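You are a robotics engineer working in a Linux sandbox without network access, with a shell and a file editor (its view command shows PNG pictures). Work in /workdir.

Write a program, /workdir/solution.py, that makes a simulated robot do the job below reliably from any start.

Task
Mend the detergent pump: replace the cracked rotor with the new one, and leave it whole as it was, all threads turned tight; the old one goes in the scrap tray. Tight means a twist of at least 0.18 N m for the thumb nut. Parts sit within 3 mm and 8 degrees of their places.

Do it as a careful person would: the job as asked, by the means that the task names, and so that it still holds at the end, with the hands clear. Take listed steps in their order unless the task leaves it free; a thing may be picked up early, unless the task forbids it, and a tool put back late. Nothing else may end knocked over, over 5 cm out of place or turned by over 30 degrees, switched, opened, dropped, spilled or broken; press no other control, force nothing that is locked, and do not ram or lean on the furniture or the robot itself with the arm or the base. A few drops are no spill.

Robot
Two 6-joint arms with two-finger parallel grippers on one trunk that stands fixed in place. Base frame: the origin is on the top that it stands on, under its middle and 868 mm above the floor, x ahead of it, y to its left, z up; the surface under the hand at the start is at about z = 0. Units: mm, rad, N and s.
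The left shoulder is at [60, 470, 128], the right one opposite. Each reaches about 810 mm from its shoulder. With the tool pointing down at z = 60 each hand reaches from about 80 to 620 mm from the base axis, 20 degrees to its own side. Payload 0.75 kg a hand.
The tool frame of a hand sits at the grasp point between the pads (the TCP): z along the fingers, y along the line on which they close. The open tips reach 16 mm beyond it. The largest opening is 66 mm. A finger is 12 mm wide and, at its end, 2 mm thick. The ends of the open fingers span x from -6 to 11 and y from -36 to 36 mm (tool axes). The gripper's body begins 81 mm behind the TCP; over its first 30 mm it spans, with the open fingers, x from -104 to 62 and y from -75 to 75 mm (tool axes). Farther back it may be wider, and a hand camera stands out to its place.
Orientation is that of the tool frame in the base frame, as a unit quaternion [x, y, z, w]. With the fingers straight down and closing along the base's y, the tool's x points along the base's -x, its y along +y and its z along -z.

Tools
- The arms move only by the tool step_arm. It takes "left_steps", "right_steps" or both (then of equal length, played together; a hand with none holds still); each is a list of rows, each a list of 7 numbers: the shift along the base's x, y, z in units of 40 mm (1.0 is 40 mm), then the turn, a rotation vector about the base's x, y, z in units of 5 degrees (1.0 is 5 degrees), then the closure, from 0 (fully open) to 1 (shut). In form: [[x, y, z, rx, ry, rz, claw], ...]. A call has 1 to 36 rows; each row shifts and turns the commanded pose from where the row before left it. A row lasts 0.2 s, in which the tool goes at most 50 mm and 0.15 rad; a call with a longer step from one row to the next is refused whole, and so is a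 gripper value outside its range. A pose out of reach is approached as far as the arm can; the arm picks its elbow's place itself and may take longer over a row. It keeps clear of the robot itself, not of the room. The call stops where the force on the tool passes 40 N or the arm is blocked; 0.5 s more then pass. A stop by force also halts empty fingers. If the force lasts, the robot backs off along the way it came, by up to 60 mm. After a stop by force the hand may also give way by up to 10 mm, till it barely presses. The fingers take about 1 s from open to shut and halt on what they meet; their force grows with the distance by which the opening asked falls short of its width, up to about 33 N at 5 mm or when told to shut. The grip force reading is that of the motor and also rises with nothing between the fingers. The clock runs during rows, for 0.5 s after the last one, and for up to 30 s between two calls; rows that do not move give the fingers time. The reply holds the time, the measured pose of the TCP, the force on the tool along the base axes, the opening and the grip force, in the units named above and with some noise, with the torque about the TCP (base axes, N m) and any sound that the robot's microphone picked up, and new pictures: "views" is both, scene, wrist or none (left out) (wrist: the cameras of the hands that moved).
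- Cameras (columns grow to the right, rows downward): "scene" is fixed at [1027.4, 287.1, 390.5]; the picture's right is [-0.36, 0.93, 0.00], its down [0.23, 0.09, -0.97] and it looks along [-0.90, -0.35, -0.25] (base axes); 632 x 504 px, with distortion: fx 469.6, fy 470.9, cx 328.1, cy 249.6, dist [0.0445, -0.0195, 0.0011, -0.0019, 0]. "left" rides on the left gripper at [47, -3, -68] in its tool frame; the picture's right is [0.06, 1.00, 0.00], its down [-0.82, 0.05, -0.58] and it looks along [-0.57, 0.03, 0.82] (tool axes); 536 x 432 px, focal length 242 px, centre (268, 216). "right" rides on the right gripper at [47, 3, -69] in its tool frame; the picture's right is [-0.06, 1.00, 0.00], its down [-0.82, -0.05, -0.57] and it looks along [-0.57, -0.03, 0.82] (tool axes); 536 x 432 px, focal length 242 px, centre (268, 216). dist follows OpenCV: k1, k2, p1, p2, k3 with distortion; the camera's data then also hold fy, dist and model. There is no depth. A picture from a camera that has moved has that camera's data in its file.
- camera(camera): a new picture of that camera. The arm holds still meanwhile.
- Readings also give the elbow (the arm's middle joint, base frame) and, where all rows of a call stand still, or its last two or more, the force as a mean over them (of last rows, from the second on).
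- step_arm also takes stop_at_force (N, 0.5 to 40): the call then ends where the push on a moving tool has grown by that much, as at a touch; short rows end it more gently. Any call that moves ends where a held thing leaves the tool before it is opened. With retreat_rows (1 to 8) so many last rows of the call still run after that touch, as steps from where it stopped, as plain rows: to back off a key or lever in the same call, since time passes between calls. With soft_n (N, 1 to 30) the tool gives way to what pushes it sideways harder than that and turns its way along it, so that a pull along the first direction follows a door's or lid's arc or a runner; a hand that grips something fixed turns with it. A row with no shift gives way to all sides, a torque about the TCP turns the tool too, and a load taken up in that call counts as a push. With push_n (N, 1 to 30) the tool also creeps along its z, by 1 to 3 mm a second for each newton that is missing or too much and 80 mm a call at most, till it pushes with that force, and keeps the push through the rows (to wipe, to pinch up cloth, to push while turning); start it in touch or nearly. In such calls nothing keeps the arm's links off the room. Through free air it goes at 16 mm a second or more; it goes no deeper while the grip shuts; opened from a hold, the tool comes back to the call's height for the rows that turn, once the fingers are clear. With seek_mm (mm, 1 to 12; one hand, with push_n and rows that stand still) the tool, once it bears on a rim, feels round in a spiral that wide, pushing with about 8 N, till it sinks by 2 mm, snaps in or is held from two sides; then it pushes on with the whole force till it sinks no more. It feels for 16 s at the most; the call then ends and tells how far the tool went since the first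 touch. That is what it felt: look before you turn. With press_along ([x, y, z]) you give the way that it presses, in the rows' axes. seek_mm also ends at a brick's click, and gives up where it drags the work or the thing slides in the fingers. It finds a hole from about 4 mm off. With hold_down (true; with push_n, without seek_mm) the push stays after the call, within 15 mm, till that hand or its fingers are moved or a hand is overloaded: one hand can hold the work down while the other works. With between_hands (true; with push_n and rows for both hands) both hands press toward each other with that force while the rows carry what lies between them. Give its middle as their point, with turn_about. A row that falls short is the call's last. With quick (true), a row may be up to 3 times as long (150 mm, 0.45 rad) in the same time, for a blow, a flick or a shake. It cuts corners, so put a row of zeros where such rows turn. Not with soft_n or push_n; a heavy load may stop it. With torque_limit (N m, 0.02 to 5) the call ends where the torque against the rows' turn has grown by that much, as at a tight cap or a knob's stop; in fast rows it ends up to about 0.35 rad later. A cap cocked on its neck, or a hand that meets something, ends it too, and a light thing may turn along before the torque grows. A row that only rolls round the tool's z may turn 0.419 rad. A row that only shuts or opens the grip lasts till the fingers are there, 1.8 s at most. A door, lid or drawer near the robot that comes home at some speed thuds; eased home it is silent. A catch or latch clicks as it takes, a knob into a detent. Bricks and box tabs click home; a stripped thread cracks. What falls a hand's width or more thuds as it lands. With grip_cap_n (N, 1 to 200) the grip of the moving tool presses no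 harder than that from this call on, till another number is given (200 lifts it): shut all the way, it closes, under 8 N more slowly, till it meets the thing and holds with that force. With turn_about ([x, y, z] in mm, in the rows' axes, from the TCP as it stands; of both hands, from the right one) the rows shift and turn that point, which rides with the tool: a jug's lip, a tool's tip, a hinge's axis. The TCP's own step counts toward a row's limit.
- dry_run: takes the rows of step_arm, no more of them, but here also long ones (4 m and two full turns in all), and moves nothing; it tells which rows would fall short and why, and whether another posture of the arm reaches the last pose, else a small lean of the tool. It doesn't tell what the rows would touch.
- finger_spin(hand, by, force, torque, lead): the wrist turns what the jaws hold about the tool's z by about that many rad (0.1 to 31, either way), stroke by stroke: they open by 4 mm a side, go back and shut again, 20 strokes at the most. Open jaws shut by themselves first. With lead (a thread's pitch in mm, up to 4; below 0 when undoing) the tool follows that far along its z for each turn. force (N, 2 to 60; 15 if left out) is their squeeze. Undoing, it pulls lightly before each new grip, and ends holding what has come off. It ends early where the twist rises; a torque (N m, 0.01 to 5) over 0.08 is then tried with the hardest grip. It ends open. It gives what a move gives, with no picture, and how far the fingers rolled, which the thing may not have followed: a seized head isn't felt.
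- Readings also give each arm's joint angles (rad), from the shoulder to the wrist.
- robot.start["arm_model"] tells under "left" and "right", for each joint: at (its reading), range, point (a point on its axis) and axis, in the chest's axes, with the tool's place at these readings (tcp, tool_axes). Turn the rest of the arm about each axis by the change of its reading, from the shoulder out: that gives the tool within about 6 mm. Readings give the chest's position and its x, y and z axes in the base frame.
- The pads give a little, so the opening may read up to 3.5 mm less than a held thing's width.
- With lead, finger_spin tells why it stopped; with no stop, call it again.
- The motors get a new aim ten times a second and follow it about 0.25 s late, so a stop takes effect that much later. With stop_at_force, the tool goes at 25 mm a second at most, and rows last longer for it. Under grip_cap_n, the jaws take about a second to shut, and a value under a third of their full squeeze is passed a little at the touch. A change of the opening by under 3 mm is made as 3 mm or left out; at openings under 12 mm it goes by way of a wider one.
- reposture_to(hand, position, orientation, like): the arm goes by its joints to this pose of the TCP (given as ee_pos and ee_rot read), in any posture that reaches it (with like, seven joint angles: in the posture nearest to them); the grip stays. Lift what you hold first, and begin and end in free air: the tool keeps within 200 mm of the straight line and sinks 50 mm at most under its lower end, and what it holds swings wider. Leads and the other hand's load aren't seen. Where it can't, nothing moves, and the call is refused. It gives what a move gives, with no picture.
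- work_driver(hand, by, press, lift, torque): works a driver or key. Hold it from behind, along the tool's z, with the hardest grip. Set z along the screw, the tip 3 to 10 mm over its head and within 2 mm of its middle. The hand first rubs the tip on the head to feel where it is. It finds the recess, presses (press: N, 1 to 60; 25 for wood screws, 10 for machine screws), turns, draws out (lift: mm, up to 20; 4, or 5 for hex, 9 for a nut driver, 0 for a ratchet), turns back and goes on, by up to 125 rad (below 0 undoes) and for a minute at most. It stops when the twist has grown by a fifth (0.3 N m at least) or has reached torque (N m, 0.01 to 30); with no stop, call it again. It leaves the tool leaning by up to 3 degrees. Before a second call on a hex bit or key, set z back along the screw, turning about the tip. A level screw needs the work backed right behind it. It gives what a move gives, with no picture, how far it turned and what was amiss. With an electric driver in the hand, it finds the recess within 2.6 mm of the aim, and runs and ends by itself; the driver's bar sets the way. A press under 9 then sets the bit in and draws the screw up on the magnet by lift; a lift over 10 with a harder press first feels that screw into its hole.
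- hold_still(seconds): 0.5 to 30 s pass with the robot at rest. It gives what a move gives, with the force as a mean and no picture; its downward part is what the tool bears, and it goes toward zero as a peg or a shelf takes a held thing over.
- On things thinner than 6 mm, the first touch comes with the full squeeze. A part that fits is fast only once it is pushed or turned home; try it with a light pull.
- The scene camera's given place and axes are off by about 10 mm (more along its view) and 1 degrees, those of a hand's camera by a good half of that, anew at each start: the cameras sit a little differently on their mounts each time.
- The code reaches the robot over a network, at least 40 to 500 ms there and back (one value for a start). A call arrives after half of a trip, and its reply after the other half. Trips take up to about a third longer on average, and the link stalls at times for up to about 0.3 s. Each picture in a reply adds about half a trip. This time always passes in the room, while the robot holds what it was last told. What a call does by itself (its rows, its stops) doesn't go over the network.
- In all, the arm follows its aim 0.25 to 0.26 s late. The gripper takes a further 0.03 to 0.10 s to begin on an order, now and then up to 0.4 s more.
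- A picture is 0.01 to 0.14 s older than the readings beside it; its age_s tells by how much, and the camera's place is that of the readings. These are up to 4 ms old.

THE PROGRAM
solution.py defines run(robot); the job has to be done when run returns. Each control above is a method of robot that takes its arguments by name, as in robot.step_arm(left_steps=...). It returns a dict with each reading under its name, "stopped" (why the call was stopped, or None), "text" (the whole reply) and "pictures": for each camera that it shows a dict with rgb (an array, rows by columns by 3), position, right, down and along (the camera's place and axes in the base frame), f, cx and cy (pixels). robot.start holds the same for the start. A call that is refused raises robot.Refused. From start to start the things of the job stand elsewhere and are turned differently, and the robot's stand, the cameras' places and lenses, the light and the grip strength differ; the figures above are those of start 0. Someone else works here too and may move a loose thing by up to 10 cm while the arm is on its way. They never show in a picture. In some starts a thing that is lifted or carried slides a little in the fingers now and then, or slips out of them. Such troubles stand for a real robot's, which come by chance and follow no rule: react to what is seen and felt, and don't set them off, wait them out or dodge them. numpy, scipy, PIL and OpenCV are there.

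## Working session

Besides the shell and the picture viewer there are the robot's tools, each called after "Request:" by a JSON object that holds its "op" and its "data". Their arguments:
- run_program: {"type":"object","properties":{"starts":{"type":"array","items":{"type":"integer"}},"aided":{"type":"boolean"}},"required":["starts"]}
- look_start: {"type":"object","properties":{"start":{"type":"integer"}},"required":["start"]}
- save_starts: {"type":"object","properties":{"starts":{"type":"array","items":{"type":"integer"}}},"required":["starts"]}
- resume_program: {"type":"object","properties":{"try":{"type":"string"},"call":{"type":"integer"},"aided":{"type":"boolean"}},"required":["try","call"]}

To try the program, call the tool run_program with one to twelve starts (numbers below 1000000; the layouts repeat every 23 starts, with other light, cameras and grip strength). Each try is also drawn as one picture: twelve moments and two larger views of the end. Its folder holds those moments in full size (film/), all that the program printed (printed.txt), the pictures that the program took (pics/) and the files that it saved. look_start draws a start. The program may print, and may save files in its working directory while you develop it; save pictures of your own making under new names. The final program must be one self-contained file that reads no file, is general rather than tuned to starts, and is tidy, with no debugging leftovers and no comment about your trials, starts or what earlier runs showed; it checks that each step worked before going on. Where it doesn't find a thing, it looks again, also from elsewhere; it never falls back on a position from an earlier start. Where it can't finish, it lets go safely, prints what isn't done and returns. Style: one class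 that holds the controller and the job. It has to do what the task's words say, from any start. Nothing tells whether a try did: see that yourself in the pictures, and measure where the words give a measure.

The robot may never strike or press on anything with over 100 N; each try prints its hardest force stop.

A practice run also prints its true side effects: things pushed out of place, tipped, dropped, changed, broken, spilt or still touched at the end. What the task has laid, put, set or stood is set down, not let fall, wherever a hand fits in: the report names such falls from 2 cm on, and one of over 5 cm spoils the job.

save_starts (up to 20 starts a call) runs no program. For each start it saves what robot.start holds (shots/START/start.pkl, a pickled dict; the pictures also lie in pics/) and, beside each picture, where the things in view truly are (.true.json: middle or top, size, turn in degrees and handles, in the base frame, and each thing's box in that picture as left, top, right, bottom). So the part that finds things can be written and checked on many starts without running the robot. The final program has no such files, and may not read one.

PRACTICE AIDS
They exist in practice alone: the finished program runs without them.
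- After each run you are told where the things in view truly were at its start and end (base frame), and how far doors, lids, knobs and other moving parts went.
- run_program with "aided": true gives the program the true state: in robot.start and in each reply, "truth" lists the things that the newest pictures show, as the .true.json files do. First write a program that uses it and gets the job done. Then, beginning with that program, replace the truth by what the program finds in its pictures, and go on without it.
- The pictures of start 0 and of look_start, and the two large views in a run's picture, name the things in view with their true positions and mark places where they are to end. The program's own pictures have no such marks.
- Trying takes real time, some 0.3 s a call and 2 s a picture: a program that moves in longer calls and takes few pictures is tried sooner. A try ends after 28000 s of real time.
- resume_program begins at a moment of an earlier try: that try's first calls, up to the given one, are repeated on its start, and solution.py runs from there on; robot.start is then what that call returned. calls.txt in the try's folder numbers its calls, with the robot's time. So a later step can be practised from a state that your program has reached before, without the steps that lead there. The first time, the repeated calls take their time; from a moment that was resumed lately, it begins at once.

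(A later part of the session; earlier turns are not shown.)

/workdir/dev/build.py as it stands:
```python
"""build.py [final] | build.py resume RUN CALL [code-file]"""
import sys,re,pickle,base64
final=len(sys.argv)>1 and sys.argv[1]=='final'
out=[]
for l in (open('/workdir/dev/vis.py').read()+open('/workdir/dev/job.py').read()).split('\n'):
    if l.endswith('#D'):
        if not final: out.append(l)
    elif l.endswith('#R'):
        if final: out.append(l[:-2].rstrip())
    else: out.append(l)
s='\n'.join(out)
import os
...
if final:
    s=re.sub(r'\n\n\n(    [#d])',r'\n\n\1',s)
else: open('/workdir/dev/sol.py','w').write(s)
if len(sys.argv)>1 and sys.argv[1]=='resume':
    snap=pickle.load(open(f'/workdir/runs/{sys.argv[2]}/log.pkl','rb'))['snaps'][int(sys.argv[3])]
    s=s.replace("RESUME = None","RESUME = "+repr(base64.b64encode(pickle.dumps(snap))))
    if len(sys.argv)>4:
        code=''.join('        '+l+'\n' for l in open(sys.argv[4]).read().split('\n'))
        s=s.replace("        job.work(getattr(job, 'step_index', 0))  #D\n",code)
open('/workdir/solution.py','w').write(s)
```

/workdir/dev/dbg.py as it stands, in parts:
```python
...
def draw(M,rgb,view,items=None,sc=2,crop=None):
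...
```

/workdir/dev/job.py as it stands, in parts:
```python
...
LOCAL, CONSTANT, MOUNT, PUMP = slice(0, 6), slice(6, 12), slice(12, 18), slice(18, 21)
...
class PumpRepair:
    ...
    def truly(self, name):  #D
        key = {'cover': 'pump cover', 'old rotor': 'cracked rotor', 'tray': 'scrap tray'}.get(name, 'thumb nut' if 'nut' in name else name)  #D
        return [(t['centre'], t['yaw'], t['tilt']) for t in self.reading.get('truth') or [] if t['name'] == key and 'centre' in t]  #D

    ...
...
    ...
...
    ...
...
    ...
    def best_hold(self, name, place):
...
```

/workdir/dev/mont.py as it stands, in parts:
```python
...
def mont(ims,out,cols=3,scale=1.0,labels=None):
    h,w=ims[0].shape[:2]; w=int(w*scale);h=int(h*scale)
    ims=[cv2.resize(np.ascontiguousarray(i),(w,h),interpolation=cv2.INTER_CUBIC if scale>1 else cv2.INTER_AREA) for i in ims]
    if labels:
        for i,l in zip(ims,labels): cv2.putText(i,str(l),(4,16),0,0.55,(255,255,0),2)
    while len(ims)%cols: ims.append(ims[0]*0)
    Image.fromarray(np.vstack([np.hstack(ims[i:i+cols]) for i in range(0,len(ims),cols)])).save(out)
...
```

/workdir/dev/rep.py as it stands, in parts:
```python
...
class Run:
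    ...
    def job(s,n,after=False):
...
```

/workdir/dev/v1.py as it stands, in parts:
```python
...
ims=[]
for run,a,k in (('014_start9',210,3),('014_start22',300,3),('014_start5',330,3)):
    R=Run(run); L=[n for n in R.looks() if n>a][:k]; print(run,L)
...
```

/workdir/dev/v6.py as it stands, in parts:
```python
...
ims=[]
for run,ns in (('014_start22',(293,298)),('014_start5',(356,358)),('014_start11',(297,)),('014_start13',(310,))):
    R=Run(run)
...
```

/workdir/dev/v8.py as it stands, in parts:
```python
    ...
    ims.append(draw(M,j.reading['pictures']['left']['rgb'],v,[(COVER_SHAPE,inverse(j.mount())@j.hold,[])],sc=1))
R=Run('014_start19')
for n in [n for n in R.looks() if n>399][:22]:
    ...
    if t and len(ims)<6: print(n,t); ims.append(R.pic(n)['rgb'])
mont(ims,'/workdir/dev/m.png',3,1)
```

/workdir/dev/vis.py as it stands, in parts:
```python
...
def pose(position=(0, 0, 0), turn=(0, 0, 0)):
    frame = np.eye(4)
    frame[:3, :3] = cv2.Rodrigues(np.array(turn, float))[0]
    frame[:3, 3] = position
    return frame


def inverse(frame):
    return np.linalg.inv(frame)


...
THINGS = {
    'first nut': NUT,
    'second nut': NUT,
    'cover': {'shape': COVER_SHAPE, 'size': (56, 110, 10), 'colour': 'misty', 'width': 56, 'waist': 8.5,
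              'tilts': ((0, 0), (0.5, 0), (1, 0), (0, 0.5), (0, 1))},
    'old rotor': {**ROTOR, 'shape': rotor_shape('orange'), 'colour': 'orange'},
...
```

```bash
            stop = self.reading['stopped']
            if stop:
                self.command = self.rest = self.joints + self.lag
                if 'torque grew' not in stop:
                    raise RuntimeError('the arm was stopped: ' + stop)
                return False
        return True

    def drive(self, command, pace=30, **options):
        """Takes the commanded pose to that of these joint angles: a large roll first, then a straight line."""
        start, roll = self.forward(self.command)[0], command[5] - self.command[5]
        spins = int(np.ceil(abs(roll) / 0.41)) if abs(roll) > 0.3 else 0
        rows = [np.r_[0, 0, 0, -start[:3, 2] * roll / spins] for _ in range(spins)]
        way = gap(self.forward(command)[0], start @ pose(turn=(0, 0, -roll if spins else 0)))
        count = int(np.ceil(max(np.linalg.norm(way[:3]) / pace, np.linalg.norm(way[3:]) / 0.14, 1)))
        self.play(rows + [way / count] * count, **options)
        self.command = command
        self.check_width()

    def follow(self, frames, **options):
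        """Takes the commanded pose through these frames, one to a row; tells whether it got to their end."""
        frames = [self.forward(self.command)[0]] + frames
        through = self.play([gap(after, before) for before, after in zip(frames, frames[1:])], **options)
        if through:
            self.command = self.rest = self.solve(frames[-1])
        self.check_width()
        return through

    def move(self, target, tolerance=8.0, pace=30, tries=6):
        """Brings the hand to the target, making up for the joints' friction and learning how they sag."""
        goal = self.joints_for(target)
        for _ in range(tries):
            need = goal - self.joints
            way = np.sign(need) * (np.abs(need) > 0.0008)
            self.rest = goal + self.lag
            self.drive(self.rest + way * DEAD_BAND, pace)
            miss = gap(self.hand(), target)
            distance = np.linalg.norm(miss[:3])
            self.note('      move', self.show(target), 'miss', miss[:3], np.degrees(miss[3:]), 'lag', self.lag * 1000, 'F', self.reading['left_contact_force'])  #D
            if distance > 3 and miss[:3] @ self.reading['left_contact_force'] > 15 * distance:
                self.rest = self.joints + self.lag
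                raise RuntimeError('the hand met something')
            self.lag += 0.6 * np.abs(way) * np.clip(goal - self.joints, -0.015, 0.015)
            if np.linalg.norm(miss * (1, 1, 0.5, 30, 30, 15)) < tolerance:
                break
        self.rest = goal + self.lag
        if distance > tolerance + 12:
            raise RuntimeError('the hand did not get to its place')

    def touch(self, target, depth=0.0, pace=4):
        """Goes to the target where something may be in the way, and presses on; returns the height left over."""
        goal = self.joints_for(target)
        need = goal - self.joints
        self.rest = goal + self.lag + self.pressing(depth)
        self.drive(self.rest + np.clip(need / 0.004, -1, 1) * DEAD_BAND, pace)
        miss = gap(self.hand(), target)
        self.note('    touch', self.show(target), depth, 'miss', miss[:3], np.degrees(miss[3:]), 'F', self.reading['left_contact_force'])  #D
        return miss[2]

    def wiggle(self, target, depth, size):
        """Presses toward the target while circling sideways, out to size mm and back; returns the height left."""
        goal = self.joints_for(target) + self.lag + self.pressing(depth)
        sideways = np.linalg.inv(self.forward(goal)[1])[:, :2]
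        path = []
        for step, radius in enumerate(np.interp(np.arange(19), (0, 5, 11, 18), (0.3, 1, 1, 0))):
            change = sideways @ (np.cos(1.2 * step), np.sin(1.2 * step))
            path.append(goal + radius * (change * size + np.clip(change / 0.002, -1, 1) * DEAD_BAND))
        self.follow([self.forward(joints)[0] for joints in path])
        miss = gap(self.hand(), target)
        self.note('    wiggle', depth, size, 'miss', miss[:3], np.degrees(miss[3:]), 'F', self.reading['left_contact_force'])  #D
        return miss[2]

    def set_fingers(self, opening, force=200):
        claw = 1 - opening / FULL_OPENING
        if claw != self.claw or not opening:
            self.claw = claw
            self.drive(self.rest, grip_cap_n=force)
            self.drive(self.rest)
            self.note('    fingers', opening, '->', self.reading['left_width'], self.reading['left_finger_force'])  #D

    def rise(self, height):
        if height > 3:
            self.move(self.within_reach(raised(self.hand(), height)), tolerance=10, pace=20)

    def cruise_level(self, frame):
        """The height at which a hand that is turned like this frame, and what it holds, clear everything."""
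        points = np.vstack([FINGERTIPS] + ([solid(self.held, self.hold)] if self.held else []))
        return CRUISE - (points @ frame[2, :3]).min()

    def travel(self, target, tolerance=8.0):
        """Goes to the target over the top of the pump, unless it is close by.

        Large rolls are made away from the trunk, and with a part in the hand over the table rather than the pump.
        """
        level = max(self.cruise_level(self.hand()), self.cruise_level(target))
        way = gap(target, self.hand())
        pace = 22 if self.held else 35
        if np.linalg.norm(way[:2]) > 12 or np.linalg.norm(way[3:]) > 0.25:
            self.rise(level - self.hand()[2, 3])
            above = self.within_reach(raised(target, level - target[2, 3])) if target[2, 3] < level else target
            if abs(self.joints_for(target)[5] - self.joints[5]) > 0.3:
                from_trunk = apart(self.hand(), pose())
                if self.held and apart(self.hand(), self.pump()) < 50 and apart(above, pose()) > TRUNK_ROOM:
                    self.move(self.rolled(above, self.joints[5]), 15, pace)
                elif from_trunk < TRUNK_ROOM:
                    away = self.hand()[:2, 3] * (TRUNK_ROOM / from_trunk - 1)
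                    self.move(self.within_reach(pose((*away, 0)) @ self.hand()), 15, pace)
            if above is not target:
                self.move(above, pace=pace)
        self.move(target, tolerance, pace)

    # ------------------------------------------------------------ seeing

    def forget(self):
        """Starts the filter afresh."""
        self.state = np.zeros(21)
        self.doubt = spread(*LOCAL_SIGMA, 0.1, 0.1, 3, *[0.06] * 3, 7, 7, 9, *[0.012] * 3, 50, 50, 1)
        self.camera_known = self.pump_known = False

    def look(self, reaches=(8, 5, 3, 2)):
        """A picture from the hand's camera; the held thing and the pump in it update their estimates."""
        self.drive(self.rest, views='wrist')
        picture = self.reading['pictures']['left']
        if self.gains is None:
            self.gains = colour_gains(picture['rgb'])
        view = make_view(picture, self.gains)
        fingers = finger_shape(self.reading['left_width'])
        if not self.camera_known:
            self.calibrate_camera(view, fingers)
        view['hidden'] = silhouettes(view, fingers, inverse(self.mount()))
        self.log[-1].update(held=self.held, hold=self.hold, state=self.state.copy(), doubt=self.doubt.copy(), flags=(self.rotor, self.has_cover, dict(self.nuts_on)), loose=dict(self.loose))  #D
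        if self.held:
            self.measure_hold(view)
        way = gap(self.read_pose(), self.last_look)
        kept = 0.95 * np.exp(-np.linalg.norm(way * (1, 1, 1, 20, 20, 20)) / 120)
        self.state[LOCAL] *= kept
        self.doubt[LOCAL] *= kept
        self.doubt[:, LOCAL] *= kept
        self.doubt[LOCAL, LOCAL] += (1 - kept ** 2) * spread(*LOCAL_SIGMA)
        self.last_look = self.read_pose()
        view['pump seen'] = self.pump_known and self.track_pump(view, reaches)
        view['camera'] = self.hand() @ self.mount()
        self.log[-1].update(state_after=self.state.copy(), hold_after=self.hold)  #D
        return view

    def calibrate_camera(self, view, fingers):
        """Finds from the fingers' outlines how the camera sits on its mount."""
        def frames_of(state):
            return [inverse(nudged(self.given_mount, state[MOUNT]))]

        fits = []
        for shift in [(0, 0, 0)] + list(product((-6, 6), (-6, 6), (-8, 8))):
            start = self.state.copy()
            start[MOUNT][:3] = shift
            fits.append(fit_shape([view], fingers, frames_of, self.state, self.doubt, (30, 20, 12, 6, 3, 2), start))
        state, doubt, _, share = max(fits, key=lambda fit: fit[3])
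        self.note('camera', state[MOUNT][:3], np.degrees(state[MOUNT][3:]), share)  #D
        if share > 0.8:
            self.state, self.doubt, self.camera_known = state, doubt, True

    def fit_pump(self, view, state, reaches):
        read = self.read_pose()

        def frames_of(state):
            camera = nudged(read, hand_error(state)) @ nudged(self.given_mount, state[MOUNT])
            return [inverse(camera) @ pose((*state[PUMP][:2], 0), (0, 0, state[PUMP][2]))]

        shape = pump_shape(self.rotor, self.has_cover, self.nuts_on)
        return fit_shape([view], shape, frames_of, state, self.doubt, reaches)

    def track_pump(self, view, reaches):
        """Corrects the estimate of the hand's pose by the pump's outlines; tells whether they were seen."""
        state, doubt, good, share = self.fit_pump(view, self.state, reaches)
        self.note('    pump', good, share, 'err', hand_error(state)[:3], np.degrees(hand_error(state)[3:6]), 'hand', self.show(nudged(self.read_pose(), hand_error(state))))  #D
        if good < 35 or share < 0.5:
            return False
        self.state, self.doubt = state, doubt
        return True

    def spot_pump(self, view):
        """Looks for the pump anywhere in a picture, starting from the rotor's knob that stands out of its cover."""
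        fits = []
        for pixels in blobs(view, 'orange'):
            knob, breadth, length = patch_of(view, pixels, 77)
            if breadth > 7 and length < 28 and apart(knob, self.shoulder) < 620:
                for yaw in np.arange(-6, 6) * np.pi / 12:
                    state = self.state.copy()
                    state[PUMP] = *knob[:2, 3], yaw
                    fits.append(self.fit_pump(view, state, (14, 10, 8, 6, 4, 3, 2)))
        self.note('spot', [(f[2], round(float(f[3]), 2)) for f in fits])  #D
        fits = [fit for fit in fits if fit[2] > 80 and fit[3] > 0.6]
        if fits:
            self.state, self.doubt, _, _ = max(fits, key=lambda fit: fit[2])
        return bool(fits)

    def pump_outlines(self, view):
        shape = pump_shape(self.rotor, self.has_cover, self.nuts_on)
        return silhouettes(view, shape, inverse(view['camera']) @ self.pump())

    def outlines(self, view, names):
        return [polygon for name in names
                for polygon in silhouettes(view, THINGS[name]['shape'], inverse(view['camera']) @ self.loose[name])]

    def measure(self, views, name, guess, doubt, reaches=(14, 9, 5, 3, 2)):
        """Fits a thing's place near a guess; returns it with the count and the share of good outline samples.

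        The doubt about the guess is given for its position and its turn; each further view may be a little off.
        """
        def frames_of(numbers):
            shifts = [np.zeros(3), *numbers[6:].reshape(-1, 3)]
            return [to_camera @ pose(shift) @ nudged(guess, numbers) for to_camera, shift in zip(to_cameras, shifts)]

        def in_front(view):
            points = carried(inverse(self.pump()), [middle(name, guess)[:3, 3], view['camera'][:3, 3]])
            return (np.r_[points.min(0) - (45, 60, 50), (-45, -60) - points.max(0)[:2]] > 0).any()

        to_cameras = [inverse(view['camera']) for view in views]
        views = [view if in_front(view) else {**view, 'hidden': view['hidden'] + self.pump_outlines(view)}
                 for view in views]
        sigmas = [*doubt, *[1.3] * 3 * (len(views) - 1)]
        numbers, _, good, share = fit_shape(views, THINGS[name]['shape'], frames_of, np.zeros(len(sigmas)),
                                            spread(*sigmas), reaches)
        return nudged(guess, numbers), good, share

    def remeasure(self, view, name):
        """Tells whether a loose thing is still about where it was, and notes its place."""
        free_tilt = 0.002 if tilt(self.loose[name]) < 0.02 else 0.04
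        place, good, share = self.measure([view], name, self.loose[name], (8, 8, 1, free_tilt, free_tilt, 0.15))
        self.note('    remeasure', name, self.show(place), good, share)  #D
        if good < 18 or share < 0.55:
            return False
        self.loose[name] = place
        return True

    def patches(self, view, name):
        """Frames at the patches of a picture that have a thing's colour and about its size."""
        thing = THINGS[name]
        least, breadth, length = sorted(thing['size'])
        known = self.outlines(view, [other for other in self.loose if other != name and THINGS[other] is thing])
        if thing is NUT:
            for nut, height in self.nuts_on.items():
                known += silhouettes(view, NUT_SHAPE, inverse(view['camera']) @ self.nut_seat(nut, height))
        found = []
        for pixels in blobs(view, thing['colour'], known):
            patch, across, along = patch_of(view, pixels, thing['size'][2] / 2)
            sized = 0.4 * least < across < 1.6 * breadth + 20 and 0.35 * length < along < 1.6 * length + 20
            on_panel = clearance(patch_of(view, pixels, 62)[0][None, :3, 3], self.control_panel()) < 0
            if sized and not on_panel and 90 < apart(patch, self.shoulder) < 760:
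                found.append(patch)
        return found

    def ways_to_lie(self, view, name, patch):
        """Rough poses in which a thing, on the table or on the pump, would show as this patch."""
        eye = view['camera'][:3, 3]
        for turn, yaw, level in product(THINGS[name]['tilts'], np.arange(8) * np.pi / 4, (0, 50, 68)):
            frame = pose(turn=(0, 0, heading(patch) + yaw)) @ pose(turn=(*turn, 0))
            centre = middle(name, frame)[:3, 3]
            height = level + centre[2] - solid(name, frame)[:, 2].min()
            place = eye + (patch[:3, 3] - eye) * (eye[2] - height) / (eye[2] - patch[2, 3])
            if not level or (np.abs(carried(inverse(self.pump()), place)[:2]) < (60, 75)).all():
                yield pose(place - centre) @ frame

    def likely_places(self, view, name, guess):
        """The poses of a thing near a guess that fit one picture, the best first."""
        free_tilt = 0.3 if len(THINGS[name]['tilts']) > 1 else 0.002
        fits = [self.measure([view], name, start, (12, 12, 25 * free_tilt + 1, free_tilt, free_tilt, 0.4))
                for patch in self.patches(view, name) if apart(patch, guess) < 70
                for start in self.ways_to_lie(view, name, patch)]
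        places = []
        for place, good, share in sorted(fits, key=lambda fit: -fit[1] * fit[2] ** 2):
            differs = all(np.linalg.norm(place[:3, 2:] * (20, 1) - other[:3, 2:] * (20, 1)) > 7 for other in places)
            if good > 12 and share > 0.45 and differs:
                places.append(place)
        return places[:12]

    def best_place(self, views, name, places):
        """Of these poses of a thing, the one on which all pictures agree best; None if they agree on none."""
        free_tilt = 0.2 if len(THINGS[name]['tilts']) > 1 else 0.002
        fits = [self.measure(views, name, place, (8, 8, 50 * free_tilt + 1, free_tilt, free_tilt, 0.2),
                             (16, 10, 6, 4, 3, 2)) for place in places]
        fits.sort(key=lambda fit: -fit[1] * fit[2] ** 2)
        for place, good, share in fits[:4]: self.note('    candidate', name, middle(name, place)[:3, 3], 'low', solid(name, place)[:, 2].min(), 'tilt', np.degrees(tilt(place)), 'yaw', np.degrees(heading(place)), good, share)  #D
        for place, good, share in fits:
            lowest = solid(name, place)[:, 2].min()
            if good > 35 and share > 0.55 and -6 < lowest < 86:
                if tilt(place) * THINGS[name]['size'][1] < 6:
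                    place = middle(name, place) @ pose((0, 0, -THINGS[name]['size'][2] / 2), (0, 0, heading(place)))
                return raised(place, max(0, -solid(name, place)[:, 2].min()))
        return None

    def holds(self):
        return abs(self.reading['left_width'] - span(self.held, self.hold)) < 4.5

    def check_width(self):
        if self.held and not self.holds():
            raise RuntimeError(f'the {self.held} has left the fingers')

    def measure_hold(self, view):
        """Measures how the held thing sits in the fingers."""
        shape = THINGS[self.held]['shape']
        to_camera = inverse(self.mount())
        free_yaw = 0.05 if 'rotor' in self.held else 0.005
        fits = [fit_shape([view], shape, lambda change: [to_camera @ nudged(self.hold, change)], np.zeros(6),
                          spread(shift, 0.3, shift, 0.006, lean, free_yaw), reaches)
                for shift, lean, reaches in ((0.6, 0.01, (4, 3, 2)), (4, 0.12, (20, 12, 7, 4, 3, 2)))]
        change, _, _, share = fits[0] if fits[0][2] > 0.8 * fits[1][2] else fits[1]
        self.note('    hold', self.held, self.hold[:3, 3], [(f[2], round(float(f[3]), 2), f[0][:3].round(1).tolist(), np.degrees(f[0][3:]).round(1).tolist()) for f in fits])  #D
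        if share > 0.55:
            self.hold = nudged(self.hold, change)
        view['hold seen'] = share > 0.55
        view['hidden'] = view['hidden'] + silhouettes(view, shape, to_camera @ self.hold)

    def is_bare(self, view, points):
        """Whether the picture shows nothing but the table and known things at these points."""
        pixels = project(view, carried(inverse(view['camera']), points))
        border = pixels[hull(pixels)].astype(np.int32)
        region = cv2.fillConvexPoly(np.zeros(view['size'][::-1], np.uint8), border, 1)
        region = without(region, view['hidden'] + self.pump_outlines(view) + self.outlines(view, self.loose), 8)
        self.note('    bare', 100 * colour_mask(view, 'table')[region > 0].mean(), region.sum() / cv2.contourArea(border))  #D
        return region.sum() > 0.5 * cv2.contourArea(border) and colour_mask(view, 'table')[region > 0].mean() > 0.99

    # ------------------------------------------------------------ knowing where things are

    def find_pump(self, targets):
        for target in targets:
            self.forget()
            self.travel(target, tolerance=20)
            view = self.look()
            if self.camera_known and self.spot_pump(view):
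                self.pump_known = True
                return
        raise RuntimeError('the pump was not found')

    def survey(self):
        """Finds the pump, and settles the camera's and the hand's errors on it."""
        self.find_pump(self.lookouts())
        self.find_pump([self.viewpoint(self.pump(), height) for height in (185, 220)])
        seen = 0
        for turn, *position in SURVEY_VIEWS:
            above = pose(self.pump()[:3, 3], (0, 0, self.bearing(self.pump()) + turn))
            self.travel(self.within_reach(above @ hand_at(position, 0)))
            seen += self.look((16, 10, 6, 3, 2))['pump seen']
        self.note('surveyed', seen, self.state[PUMP][:2], np.degrees(self.state[PUMP][2]), 'mount', self.state[MOUNT][:3], np.degrees(self.state[MOUNT][3:]), 'const', self.state[CONSTANT][:3], np.degrees(self.state[CONSTANT][3:]))  #D
        if seen < len(SURVEY_VIEWS) - 1:
            raise RuntimeError('the pump was not seen well enough')
        self.doubt = spread(*LOCAL_SIGMA, *[1e-5] * 15)

    def control_panel(self):
        """Boxes around the machine's control panel and its knobs, from which the hand keeps away."""
        panel = self.pump() @ pose((240, 148, 0))
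        return [(panel, (80, 225, 64)), (panel, (40, 210, 86))]

    def obstacles(self, but=None):
        """Boxes around the pump's parts, the arm's foot, the trunk, the panel and the things that lie about."""
        sizes = [(90, 120, 50), (24, 164, 8), (56, 56, 64), (14, 98, 64), (86, 36, 60)]
        sizes += [(14, 14, 78)] * bool(self.rotor) + [(56, 110, NUT_SEAT)] * self.has_cover
        boxes = [(self.pump(), size) for size in sizes] + self.control_panel()
        boxes += [(self.pump(stud), (26, 26, NUT_SEAT + 16 + self.nuts_on[nut]) if nut in self.nuts_on else (7, 7, 83))
                  for nut, stud in STUDS.items()]
        boxes += [(self.shoulder, (190, 190, 20)), (self.shoulder, (110, 110, 200)),
                  (pose(), (96, 96, 50)), (pose(), (70, 70, 100)), (pose(), (50, 64, 600))]
        return boxes + [box for name, place in self.loose.items() if name != but for box in boxes_of(name, place)]

    def viewpoint(self, place, height):
        """A pose of the hand from which the camera looks down on a place."""
        target = self.outward(hand_at((*place[:2, 3], height), self.bearing(place)), 15 - 0.25 * (height - 135))
        shortfall = max(0, 125 - apart(target, pose()))
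        return self.within_reach(pose((*target[:2, 3] / apart(target, pose()) * shortfall, 0)) @ target)

    def side_views(self, place):
        """Poses of the hand from which the camera sees a place at a slant, one from either side."""
        targets, boxes = [], self.obstacles()
        for side in (-1, 1):
            for turn in (1.1, 0.6, 1.7, 0.2):
                facing = pose((*place[:2, 3], 0), (0, 0, self.bearing(place) + side * turn))
                target = facing @ hand_at((-90, 0, CRUISE + 25 + place[2, 3] / 2), 0)
                if self.room_for(target, FULL_OPENING, boxes) > 15:
                    targets.append(target)
                    break
        return targets

    def lookouts(self):
        return [self.shoulder @ pose(turn=(0, 0, np.radians(angle))) @ hand_at((radius, 0, 270), 0)
                for radius, angle in LOOKOUTS]

    def inspect(self, name, guess):
        """Looks at a place from three sides for a thing that may lie there in any way; returns its pose or None."""
        self.travel(self.viewpoint(guess, 150), tolerance=20)
        views = [self.look()]
        places = self.likely_places(views[0], name, guess)
        self.note('  inspect', name, guess[:3, 3], len(places), self.truly(name))  #D
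        if not places:
            return None
        for target in self.side_views(middle(name, places[0])):
            self.travel(target, tolerance=20)
            views.append(self.look())
        return self.best_place(views, name, places)

    def search(self, name):
        """Finds a thing: from above its last place, then from all round."""
        last, checked = self.loose.get(name, self.pump()), []
        if not self.held:
            self.set_fingers(FULL_OPENING)
        for target in [self.viewpoint(last, 260)] + self.lookouts():
            self.travel(target, tolerance=20)
            for patch in sorted(self.patches(self.look(), name), key=lambda patch: apart(patch, last)):
                if sum(apart(patch, other) < 25 for other in checked) > 1:
                    continue
                checked.append(patch)
                place = self.inspect(name, patch)
                if place is not None:
                    self.note('found', name, middle(name, place)[:3, 3], 'tilt', np.degrees(tilt(place)), 'yaw', np.degrees(heading(place)), 'rel', self.show(place)[:3], self.truly(name))  #D
                    self.loose[name] = place if place[:3, 1] @ last[:3, 1] > 0 else place @ pose(turn=(0, 0, np.pi))
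                    return
        raise RuntimeError(f'the {name} was not found')

    def locate(self, name):
        """Looks afresh for a loose thing; returns its place."""
        if name in self.loose:
            self.travel(self.viewpoint(self.loose[name], 150))
            if self.remeasure(self.look(), name):
                return self.loose[name]
        self.search(name)
        return self.loose[name]

    def lose(self, name, place):
        """Notes that a thing is no longer where it should be, but somewhere near this place."""
        self.nuts_on.pop(name, None)
        self.has_cover &= name != 'cover'
        self.rotor = None if name == self.rotor else self.rotor
        self.lost, self.loose[name] = name, place

    def find_lost(self):
        name = self.lost
        self.search(name)
        self.lost = None
        if name in STUDS and apart(self.loose[name], self.nut_seat(name)) < 3 and tilt(self.loose[name]) < 0.02:
            self.nuts_on[name] = self.loose.pop(name)[2, 3] - NUT_SEAT

    def free_spot(self, name):
        """A place near the pump where a thing can be set down and picked up again, seen to be empty."""
        boxes, refused = self.obstacles(but=self.held), []
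        spots = [self.pump() @ pose((x, y, 0), (0, 0, yaw)) for x in range(-180, 151, 15) for y in range(-240, 211, 15)
                 for yaw in ((0, np.pi / 2) if name == 'cover' else (0,))]
        for spot in sorted(spots, key=lambda spot: apart(spot, self.pump())):
            if not 190 < apart(spot, self.shoulder) < 480 or apart(spot, pose()) < TRUNK_ROOM + 5:
                continue
            if clearance(carried(spot, footprint(name)), boxes + refused) < 32:
                continue
            if max(self.room_for(spot @ inverse(hold), opening_for(name, hold), boxes)
                   for hold in (hold_on(name, turn) for turn in (0, np.pi))) < 14:
                continue
            self.travel(self.viewpoint(spot, 220), tolerance=20)
            if self.is_bare(self.look(), carried(spot, footprint(name, 34))):
                self.note('spot for', name, self.show(spot))  #D
                return spot
            refused.append((spot, (1, 1, 1)))
            if len(refused) > 10:
                break
        raise RuntimeError(f'there is no room for the {name}')

    # ------------------------------------------------------------ handling

    def room_for(self, target, opening, boxes):
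        """The clearance of the open hand at a target and on its way there; none if the arm can't get there."""
        if not self.reaches(target, ROLL_RANGE):
            return -np.inf
        fingers = carried(raised(target, 4), finger_points(opening))
        body = carried(target, np.vstack([BODY_POINTS, BODY_POINTS - (0, 0, 45)]))
        return min(clearance(np.vstack([fingers, body]), boxes), body[:, 2].min())

    def best_hold(self, name, place):
        """The hold on a thing that needs least turning over, leaves the hand most room and faces the pump."""
        boxes, best = self.obstacles(but=name), (-np.inf, -np.inf, None)
        for against, hold in ways_to_hold(name, place):
            if best[0] > 25 - against:
                break
            target = place @ inverse(hold)
            room = self.room_for(target, opening_for(name, hold), boxes)
            toward = np.tanh((place[:3, 3] - self.pump()[:3, 3]) @ target[:3, 0] / 100)
            merit = 3 * min(room, 6) + 0.4 * min(room, 15) + 20 * min(room - 2, 0) + toward - against
            best = max(best, (merit, room, hold), key=lambda option: option[0])
        self.note('pick', name, self.show(place), 'merit', best[0], 'room', best[1], *(() if best[2] is None else ('hold up', best[2][:3, 2], 'hand lean', lean_of((place @ inverse(best[2]))[2, :3]))))  #D
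        if best[1] < -3:
            raise RuntimeError(f'the hand has no room at the {name}')
        return best[2]

    def grip(self, name, place, hold, force=200, tolerance=1.2):
        """Comes down over a thing whose place is known, and closes the fingers on it."""
        self.move(place @ inverse(hold), tolerance, pace=8)
        self.set_fingers(0, force)
        if abs(self.reading['left_width'] - span(name, hold)) > 3.5:
            raise RuntimeError(f'the fingers missed the {name}')
        self.held, self.hold = name, inverse(self.hand()) @ place
        self.hold[1, 3] = hold[1, 3]
        self.arm_drop()  #D

    def release(self):
        name, self.held = self.held, None
        self.set_fingers(opening_for(name, self.hold))

    def pick_up(self, name):
        """Takes a loose thing, looking again on the way down; tells whether it hangs straight and firm."""
        hold = self.best_hold(name, self.locate(name))
        self.set_fingers(opening_for(name, hold))
        clear = 24 - np.median(solid(name, hold)[:, 2]) + THINGS[name]['size'][2] / 2
        for go, back in ((self.travel, 45), (self.move, clear)):
            go(self.within_reach(self.loose[name] @ inverse(hold) @ pose((0, 0, -back))), tolerance=2.5)
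            if not self.remeasure(self.look(), name):
                self.lose(name, self.loose[name])
                raise RuntimeError(f'the {name} has been moved')
        self.grip(name, self.loose[name], hold)
        del self.loose[name]
        self.rise(20)
        seen = self.look()['hold seen']
        return seen and self.hold[2, 2] < -np.cos(0.2) and self.hold[2, 3] < hold_on(name)[2, 3] + 4

    def take(self, name):
        """Picks a thing up so that it hangs straight under the hand; if need be, stands it upright first."""
        for _ in range(6):
            place = self.loose[name]
            spot = None if self.is_aside(name) else self.free_spot(name)
            if self.pick_up(name):
                return
            self.note('regrasp', name, self.hold[:3, 2], self.hold[:3, 3])  #D
            below = pose((*middle(name, self.hand() @ self.hold)[:2, 3], 0), (0, 0, heading(place)))
            if spot is None:
                spot = below if self.hold[2, 2] < -np.cos(0.2) and apart(below, place) < 15 else self.free_spot(name)
            self.set_down(spot)
        raise RuntimeError(f'the {name} could not be taken straight')

    def is_aside(self, name):
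        """Whether a thing stands upright on the table."""
        place = self.loose[name]
        return tilt(place) < 0.05 and place[2, 3] < 8 and not self.in_tray(place, 0)

    def in_tray(self, place, margin):
        return bool((np.abs((inverse(self.loose['tray']) @ place)[:2, 3]) < (50 - margin, 40 - margin)).all())

    def put_aside(self, name):
        """Sees to it that a part that has come off the pump stands on the table."""
        if not self.is_aside(name):
            spot = self.free_spot(name)
            self.pick_up(name)
            self.set_down(spot)

    def suited(self, places):
        """Of places for the held thing, each with a weight for what speaks against it, the one that suits best."""
        def merit(option):
            against, place = option
            target = place @ inverse(self.hold)
            room = min(self.room_for(target, opening_for(self.held, self.hold), boxes), 15)
            if room < 4:
                return room - 100
            return room - against - abs(self.joints_for(target)[5] - self.joints[5])

        boxes = self.obstacles()
        return max(places, key=merit)[1]

    def resting_place(self, spot):
        """The held thing's frame when it is down on a spot, as upright as the hand's lean allows."""
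        name, places = self.held, []
        lean = np.clip(lean_of(self.hold[:3, 2]), LEANS[0], LEANS[-1]) if abs(self.hold[1, 2]) < 0.7 else 0
        turns = (0, np.pi) if name == 'cover' and abs(lean) < 0.2 else np.arange(12) * np.pi / 6
        for share in (1, 0.6, 0) if abs(lean) > 0.2 else (1,):
            hand = pose(turn=(0, np.pi + share * lean, 0))
            hand = pose(turn=(0, 0, -heading(hand @ self.hold))) @ hand
            lowest = np.vstack([solid(name, hand @ self.hold), carried(hand, FINGERTIPS)])[:, 2].min()
            lying = pose((*-middle(name, hand @ self.hold)[:2, 3], -lowest)) @ hand @ self.hold
            places += [(40 * (1 - share), spot @ pose(turn=(0, 0, turn)) @ lying) for turn in turns]
        return self.suited(places)

    def set_down(self, spot, in_tray=False):
        name, place = self.held, self.resting_place(spot)
        self.note('set down', name, self.show(place), 'tilt', np.degrees(tilt(place)), 'hand lean', lean_of((place @ inverse(self.hold))[2, :3]))  #D
        self.travel(raised(place @ inverse(self.hold), 35))
        view = self.look()
        if in_tray and not (self.remeasure(view, 'tray') and self.in_tray(place, 28)):
            return self.set_down(self.locate('tray') @ pose((0, 0, TRAY_FLOOR)))
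        self.move(raised(place @ inverse(self.hold), 9), tolerance=2.5, pace=10)
        sure = self.look()['hold seen'] and tilt(place) < 0.2 and self.hold[2, 2] < -np.cos(0.2)
        if self.touch(raised(place @ inverse(self.hold), -1), depth=0.5) > (6 if sure else 10):
            raise RuntimeError(f'something lies under the {name}')
        self.touch(self.hand())
        self.loose[name] = pose((*place[:2, 3], spot[2, 3]), (0, 0, heading(place)))
        self.lost = None if sure else name
        self.release()
        self.rise(40)
        if self.lost:
            self.find_lost()

    def line_up(self, place, height):
        """Brings the held thing exactly over a place on the pump."""
        self.travel(raised(place @ inverse(self.hold), height + 22))
        self.look()
        for _ in range(4):
            self.move(raised(place @ inverse(self.hold), height), tolerance=0.8, pace=8, tries=4)
            self.look()
            miss = gap(self.hand() @ self.hold, raised(place, height))
            self.note('  lined up', miss[:3], np.degrees(miss[3:]))  #D
            if np.linalg.norm(miss * (1, 1, 0.2, 20, 20, 20)) < 1:
                break

    def insert(self, place, height, slack):
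        """Lowers the held thing from a height onto its seat, feeling for the fit where it catches."""
        target = place @ inverse(self.hold)
        left = height
        while left > slack:
            step = max(left - 5, -0.5)
            now = step + self.touch(raised(target, step), depth=1)
            for depth, size in ((5, 1.5), (7, 3)):
                if now > max(left - 3, slack):
                    now += self.wiggle(raised(target, now), depth, size)
            if now > left - 1 and now > slack:
                raise RuntimeError(f'the {self.held} does not go home')
            left = now
        self.touch(raised(target, left), depth=4)
        self.touch(self.hand())

    # ------------------------------------------------------------ the thumb nuts

    def nut_seat(self, nut, height=0):
        return self.pump(STUDS[nut], NUT_SEAT + height)

    def over_nut(self, nut, height, roll):
        """The hand's pose for a nut that stands at a height over its seat, with the last joint at roll."""
        return self.rolled(self.nut_seat(nut, height) @ inverse(hold_on(nut)), roll)

    def approach_nut(self, nut, roll):
        self.set_fingers(opening_for(nut, hold_on(nut)))
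        self.travel(self.over_nut(nut, 28, roll), tolerance=3)
        self.look()

    def measure_nut(self, nut):
        """Looks how far the nut on a stud stands above its seat."""
        guess = self.nut_seat(nut, self.nuts_on[nut])
        place, good, share = self.measure([self.look()], nut, guess, (0.4, 0.4, 3, 0.003, 0.003, 1e-3), (8, 5, 3, 2))
        self.note('    measure', nut, self.show(place), good, share)  #D
        if good < 20 or share < 0.55:
            self.lose(nut, guess)
            raise RuntimeError(f'the {nut} is not on its stud')
        self.nuts_on[nut] = place[2, 3] - NUT_SEAT

    def grip_nut(self, nut, roll, force=200):
        self.move(self.over_nut(nut, self.nuts_on[nut], roll), tolerance=3.5)
        self.measure_nut(nut)
        hold = hold_on(nut)
        self.grip(nut, self.over_nut(nut, self.nuts_on[nut], roll) @ hold, hold, force, tolerance=1.6)
        self.note('  nut', nut, 'height', self.nuts_on[nut], self.hold[:3, 3])  #D

    def turn_nut(self, angle, depth=0.0, pace=0.41, **options):
        """Turns the held nut along its thread, pressing it by depth; tells whether it went all the way."""
        before = self.joints[5]
        if depth:
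            self.drive(self.rest + self.pressing(depth))
        axis = self.forward(self.command)[0] @ self.hold
        off_axis, aslant = np.linalg.norm(self.hold[:2, 3]), np.linalg.norm(self.hold[:2, 2])
        count = int(abs(angle) / min(pace, 1.7 / (off_axis + 0.1), 0.045 / (aslant + 0.01))) + 1
        through = self.follow([axis @ pose((0, 0, PITCH * part / (2 * np.pi)), (0, 0, part)) @ inverse(self.hold)
                               for part in np.linspace(0, angle, count + 1)[1:]], **options)
        if through:
            self.rest = self.command - self.pressing(depth)
        self.nuts_on[self.held] += PITCH * (self.joints[5] - before) / (2 * np.pi)
        self.note('  turned', self.joints[5] - before, 'of', angle, 'T', self.reading['left_ft_torque'], 'F', self.reading['left_contact_force'], 'w', self.reading['left_width'], self.show(self.hand()))  #D
        return through

    def nut_is_free(self):
        """Tries the held nut with a light pull."""
        rest, height = self.rest, self.hand()[2, 3]
        self.drive(rest + self.pressing(-11), pace=5)
        self.drive(self.command)
        self.note('  pull: rise', self.hand()[2, 3] - height, 'F', self.reading['left_contact_force'])  #D
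        if self.hand()[2, 3] > height + 2.5 or self.reading['left_contact_force'][2] > -4:
            self.rest = self.command
            del self.nuts_on[self.held]
            self.arm_drop()  #D
            return True
        self.drive(rest, pace=5)
        return False

    def remove_nut(self, nut):
        if nut not in self.nuts_on:
            return self.put_aside(nut)
        spot = self.free_spot(nut)
        self.approach_nut(nut, -ROLL_RANGE)
        for _ in range(14):
            self.grip_nut(nut, -ROLL_RANGE)
            self.turn_nut(2 * ROLL_RANGE)
            if self.nuts_on[nut] > 4.5 and self.nut_is_free():
                return self.set_down(spot)
            self.release()
        raise RuntimeError(f'the {nut} does not come off')

    def start_nut(self, nut):
        """Sets a nut on its stud and turns it till its thread has taken."""
        self.take(nut)
        self.hold = self.hold @ pose(turn=(0, 0, -heading(inverse(hold_on(nut)) @ self.hold)))
        for _ in range(3):
            place = self.over_nut(nut, 6.5, ROLL_RANGE) @ hold_on(nut)
            self.line_up(place, 6)
            self.insert(place, 6, slack=1.1)
            self.nuts_on[nut] = (self.hand() @ self.hold)[2, 3] - NUT_SEAT
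            self.turn_nut(-2 * ROLL_RANGE, depth=5, torque_limit=0.2)
            if not self.nut_is_free():
                return self.release()
        raise RuntimeError(f'the {nut} does not take the thread')

    def tighten(self, nut):
        """Turns a nut on in small steps with the hardest grip; tells whether it bore the twist of a tight one."""
        friction = max(0.06, np.median(self.idle_twists or [0]))
        self.grip_nut(nut, 0)
        twist = 0
        for _ in range(14):
            self.turn_nut(-0.05)
            twist = max(twist, self.reading['left_ft_torque'][2] - friction)
            if twist > WELL_TIGHT:
                break
        self.release()
        self.note('tightened', nut, twist, 'friction', friction)  #D
        return twist > TIGHT

    def fit_nut(self, nut):
        if nut in self.nuts_on:
            self.approach_nut(nut, ROLL_RANGE)
        else:
            self.start_nut(nut)
        tight = False
        for _ in range(12):
            self.grip_nut(nut, ROLL_RANGE, 25)
            near_seat = self.nuts_on[nut] < 2.8
            free = self.turn_nut(-2 * ROLL_RANGE, 3, 0.2 if near_seat else 0.41, torque_limit=0.16)
            if free and not near_seat:
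                self.idle_twists.append(self.reading['left_ft_torque'][2])
            self.release()
            tight = not free and self.tighten(nut)
            if tight:
                break
        self.measure_nut(nut)
        self.note('final nut height', self.nuts_on[nut])  #D
        if self.nuts_on[nut] > 2.8:
            self.remove_nut(nut)
            raise RuntimeError(f'the {nut} did not go down to the cover')
        if not tight:
            raise RuntimeError(f'the {nut} does not get tight')
        self.rise(30)

    # ------------------------------------------------------------ the cover and the rotors

    def lift_off(self, name, place):
        """Takes a part straight up off the pump."""
        hold = min((hold_on(name, turn) for turn in (0, np.pi)),
                   key=lambda hold: abs(self.joints_for(place @ inverse(hold))[5]))
        self.set_fingers(opening_for(name, hold))
        self.travel(raised(place @ inverse(hold), 50))
        self.look()
        self.move(raised(place @ inverse(hold), 22), tolerance=1.5)
        self.look()
        self.grip(name, place, hold)
        self.has_cover &= name != 'cover'
        self.rotor = None if name == self.rotor else self.rotor
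        for step in (6, 13, 24):
            self.touch(raised(place @ inverse(hold), step), pace=5)

    def remove_cover(self):
        if not self.has_cover:
            return self.put_aside('cover')
        spot = self.free_spot('cover')
        self.lift_off('cover', self.pump(z=COVER_SEAT))
        self.set_down(spot)

    def is_scrapped(self):
        """Looks whether the cracked rotor lies in the tray."""
        self.travel(self.viewpoint(self.locate('tray'), 150))
        return any(self.in_tray(patch, 4) for patch in self.patches(self.look(), 'old rotor'))

    def scrap_rotor(self):
        if self.rotor == 'old rotor':
            self.locate('tray')
            self.lift_off('old rotor', self.pump(z=ROTOR_SEAT))
        elif self.is_scrapped():
            return
        else:
            self.take('old rotor')
        self.set_down(self.loose['tray'] @ pose((0, 0, TRAY_FLOOR)), in_tray=True)
        if not self.is_scrapped():
            raise RuntimeError('the cracked rotor is not in the tray')

    def fit_part(self, name, seat, height, reversed_against):
        """Takes a part, lowers it from a height onto its seat on the pump, lets go and checks how it sits."""
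        self.take(name)
        place = self.suited([(0, seat), (reversed_against, seat @ pose(turn=(0, 0, np.pi)))])
        self.line_up(place, height)
        self.insert(place, height, slack=2.5)
        self.rotor, self.has_cover = 'new rotor', name == 'cover'
        try:
            self.release()
            self.rise(25)
            found, good, share = self.measure([self.look()], name, place, (1, 1, 3, 0.02, 0.02, 0.1), (10, 6, 3, 2))
            miss = gap(found, place)
            self.note('seated', name, self.show(found), good, share)  #D
            if good < 20 or share < 0.4 or np.linalg.norm(miss[:3]) > 2.8 or np.linalg.norm(miss[3:]) > 0.12:
                raise RuntimeError(f'the {name} does not sit in its place')
        except RuntimeError:
            self.lose(name, place)
            raise

    def fit_rotor(self):
        self.fit_part('new rotor', self.pump(z=ROTOR_SEAT), 16, reversed_against=0)

    def fit_cover(self):
        self.fit_part('cover', self.pump(z=COVER_SEAT), 22, reversed_against=20)

    # ------------------------------------------------------------ the job

    def clear_hand(self):
        """Lifts the hand clear, and sets down what it still holds."""
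        if self.held in self.nuts_on:
            self.release()
        elif self.held and not self.holds():
            self.lose(self.held, self.hand() @ self.hold)
            self.release()
        elif not self.held and self.claw == 1:
            self.set_fingers(min(self.reading['left_width'] + 14, FULL_OPENING))
        self.rise(self.cruise_level(self.hand()) + 10 - self.hand()[2, 3])
        if self.held:
            self.set_down(self.free_spot(self.held))

    def give_up(self):
        """Empties the hand, if need be by lowering what it holds onto whatever is below, and lifts it clear."""
        try:
            self.clear_hand()
        except (RuntimeError, self.robot.Refused):
            with suppress(RuntimeError, self.robot.Refused):
                for _ in range(30 if self.held else 0):
                    if self.touch(raised(self.hand(), -8)) > 5:
                        break
            with suppress(RuntimeError, self.robot.Refused):
                if self.held:
                    self.release()
                self.rise(40)

    def attempt(self, step, *arguments):
        """Runs a step till it works; returns None then, else why it failed the last time."""
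        reason = None
        for _ in range(TRIES):
            try:
                if reason:
                    self.clear_hand()
                if self.lost:
                    self.find_lost()
                self.snap()  #D
                self.note('STEP', step.__name__, *arguments)  #D
                step(*arguments)
                return None
            except (RuntimeError, self.robot.Refused) as error:
                reason = str(error)
                self.note('FAILED', step.__name__, reason)  #D
                if reason != 'dropped': print(f"{len(self.log)} {step.__name__}: {reason.replace('the arm was stopped: stopped in row ', '').replace('(left hand)', '')[:40]}")  #D
        return reason

    def withdraw(self):
        self.travel(self.viewpoint(self.pump(), 220))
        self.look()  #D

    def work(self, first=0):  #D
    def work(self):  #R
        steps = [('find the pump', self.survey),
                 ('find the tray', self.locate, 'tray'),
                 ('find the new rotor', self.locate, 'new rotor'),
                 ('take off the first nut', self.remove_nut, 'first nut'),
                 ('take off the second nut', self.remove_nut, 'second nut'),
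                 ('take off the cover', self.remove_cover),
                 ('put the cracked rotor in the tray', self.scrap_rotor),
                 ('fit the new rotor', self.fit_rotor),
                 ('fit the cover', self.fit_cover),
                 ('tighten the first nut', self.fit_nut, 'first nut'),
                 ('tighten the second nut', self.fit_nut, 'second nut'),
                 ('check that the cracked rotor is still in the tray', self.scrap_rotor),
                 ('lift the hand clear', self.withdraw)]
        for index, (_, *step) in enumerate(steps):
            if index < first: continue  #D
            self.step_index = index  #D
            reason = self.attempt(*step)
            if reason:
                self.give_up()
                print(f"Not done: step {index}: {reason}"); return  #D
                print(f"Not done: {'; '.join(words for words, *_ in steps[index:])} ({reason}).")
                return


DROP, MAX_DROPS, SEED = 0.0, 8, 0  #D
def run(robot):
    import pickle, base64  #D
    RESUME = None  #D
    if RESUME:  #D
        job = PumpRepair.__new__(PumpRepair)  #D
        job.__dict__.update(pickle.loads(base64.b64decode(RESUME)), robot=robot, reading=robot.start, log=[], snaps={})  #D
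    else:  #D
        job = PumpRepair(robot)  #D
    try:  #D
        job.work(getattr(job, 'step_index', 0))  #D
    except Exception:  #D
        import traceback; job.note(traceback.format_exc()); print(traceback.format_exc().strip().split('\n')[-1])  #D
    pickle.dump(dict(log=job.log, snaps=job.snaps, start={k: v for k, v in robot.start.items() if k != 'pictures'}, mount=job.given_mount, gains=job.gains), open('log.pkl', 'wb'))  #D
    PumpRepair(robot).work()  #R
E
python3 - <<'E'
s=open('/workdir/dev/vis.py').read()
s=s.replace("import cv2\nimport numpy","from contextlib import suppress\nfrom itertools import product\n\nimport cv2\nimport numpy",1)
s=s.replace("'size': np.array(grey.shape[::-1]), 'rgb'","'size': np.array(grey.shape[::-1]), 'hidden': [], 'rgb'")
open('/workdir/dev/vis.py','w').write(s)
s=open('/workdir/dev/build.py').read()
s=s.replace("s='\\n'.join(out)\n","s='\\n'.join(out)\nimport os\nif os.environ.get('DROP'): s=s.replace('DROP, MAX_DROPS, SEED = 0.0, 8, 0','DROP, MAX_DROPS, SEED = '+os.environ['DROP'])\n")
open('/workdir/dev/build.py','w').write(s)
E
python3 build.py && python3 -c "import sol"
```

```text
(no output)
```

```bash
cd /workdir/dev && wc -l vis.py job.py && python3 build.py && python3 -c "import sol; print('ok')" && cat > v9.py <<'E'
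from rep import *
import time
def test(run,name,ns,near):
    R=Run(run); JV=[R.job(n,True) for n in ns]; j=JV[0][0]
    j.loose={k:v for k,v in j.loose.items()}
    j.note=lambda *w:print(*[np.round(x,2) if isinstance(x,(np.ndarray,float)) else x for x in w])
    t=time.time(); P=j.patches(JV[0][1],name); print(run,name,'patches',[p[:2,3].round() for p in P])
    pl=j.likely_places(JV[0][1],name,pose((*near,0))); t1=time.time()
    b=j.best_place([v for _,v in JV],name,pl); print(len(pl),'times',round(t1-t,1),round(time.time()-t1,1))
    print('truth',[(t['centre'],t['yaw'],t['tilt']) for t in R.log[ns[0]-1]['truth'] if t['name'] in ('pump cover' if name=='cover' else 'thumb nut',)], 'pump',j.state[PUMP])
    if b is not None:
        t=time.time(); j.loose[name]=b; h=j.best_hold(name,b); print('hold time',round(time.time()-t,2))
        return [draw(M,jj.reading['pictures']['left']['rgb'],v,[(THINGS[name]['shape'],inverse(v['camera'])@b,v['hidden'])],sc=2,crop=200) for jj,v in JV]
    return []
ims=test('014_start9','cover',(217,215,219),(270,264))
ims+=test('014_start22','cover',(306,304),(100,199))
ims+=test('014_start19','second nut',(410,406),(498,243))
mont(ims,'/workdir/dev/m.png',4)
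E
python3 v9.py
```

```text
  362 vis.py
 1189 job.py
 1551 total
ok
014_start9 cover patches [array([280., 262.]), array([343., 242.])]
    candidate cover [266.5  263.64  63.31] low 44.21 tilt 17.44 yaw 65.48 212 0.84
    candidate cover [266.7  263.63  62.28] low 43.15 tilt 16.7 yaw 65.36 210 0.84
    candidate cover [267.61 264.76  61.62] low 39.48 tilt 22.34 yaw -114.88 136 0.98
    candidate cover [265.64 261.83  86.07] low 56.29 tilt 42.71 yaw -114.45 121 0.51
12 times 1.2 0.5
truth [([270.0, 263.0, 63.0], -22.0, 23)] pump [265.31 221.66  -0.04]
pick cover [ -0.43  40.5   58.54 -17.    -2.42  67.98] merit 15.49 room 5.91 hold up [ 0.  0. -1.] hand lean -0.16
hold time 0.03
014_start22 cover patches [array([100., 204.])]
    candidate cover [101.19 205.03   4.99] low -0.93 tilt 1.13 yaw -9.64 113 0.92
    candidate cover [101.48 205.34   5.86] low 0.55 tilt 0.4 yaw 170.3 110 0.89
    candidate cover [102.18 206.08   7.97] low 1.85 tilt 1.21 yaw -9.87 110 0.89
    candidate cover [101.58 205.45   6.13] low 0.46 tilt 0.86 yaw 170.42 110 0.89
5 times 0.6 0.2
truth [([100.0, 199.0, 5.0], -99.0, 180)] pump [221.64 224.41  -0.01]
pick cover [-120.29  -20.32    0.     -0.      0.     -9.19] merit 24.37 room 15.64 hold up [ 0.  0. -1.] hand lean 0.0
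hold time 0.01
014_start19 second nut patches [array([496., 246.]), array([593., 403.]), array([592., 280.])]
    candidate second nut [496.53 243.55  15.43] low 3.1 tilt 90.37 yaw 161.26 47 0.82
    candidate second nut [496.36 244.04  15.64] low 4.63 tilt 61.1 yaw 39.5 42 0.68
    candidate second nut [496.09 242.79  17.15] low 6.14 tilt 61.3 yaw 166.37 40 0.63
    candidate second nut [495.99 242.65  17.63] low 6.88 tilt 58.53 yaw 144.18 39 0.62
12 times 0.6 0.4
truth [([498.0, 243.0, 13.0], -138.0, 90), ([270.0, 178.0, 87.0], 127.0, 0)] pump [269.87 222.19  -0.  ]
pick second nut [221.07  28.3   15.49 -41.73 -39.26 161.54] merit -199.47 room -5.79 hold up [-0.88  0.   -0.47] hand lean 0.5Traceback (most recent call last):
  File "/workdir/dev/v9.py", line 17, in <module>
    ims+=test('014_start19','second nut',(410,406),(498,243))
         ~~~~^^^^^^^^^^^^^^^^^^^^^^^^^^^^^^^^^^^^^^^^^^^^^^^^
  File "/workdir/dev/v9.py", line 12, in test
    t=time.time(); j.loose[name]=b; h=j.best_hold(name,b); print('hold time',round(time.time()-t,2))
                                      ~~~~~~~~~~~^^^^^^^^
  File "/workdir/dev/sol.py", line 1131, in best_hold
    raise RuntimeError(f'the hand has no room at the {name}')
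RuntimeError: the hand has no room at the second nut
```

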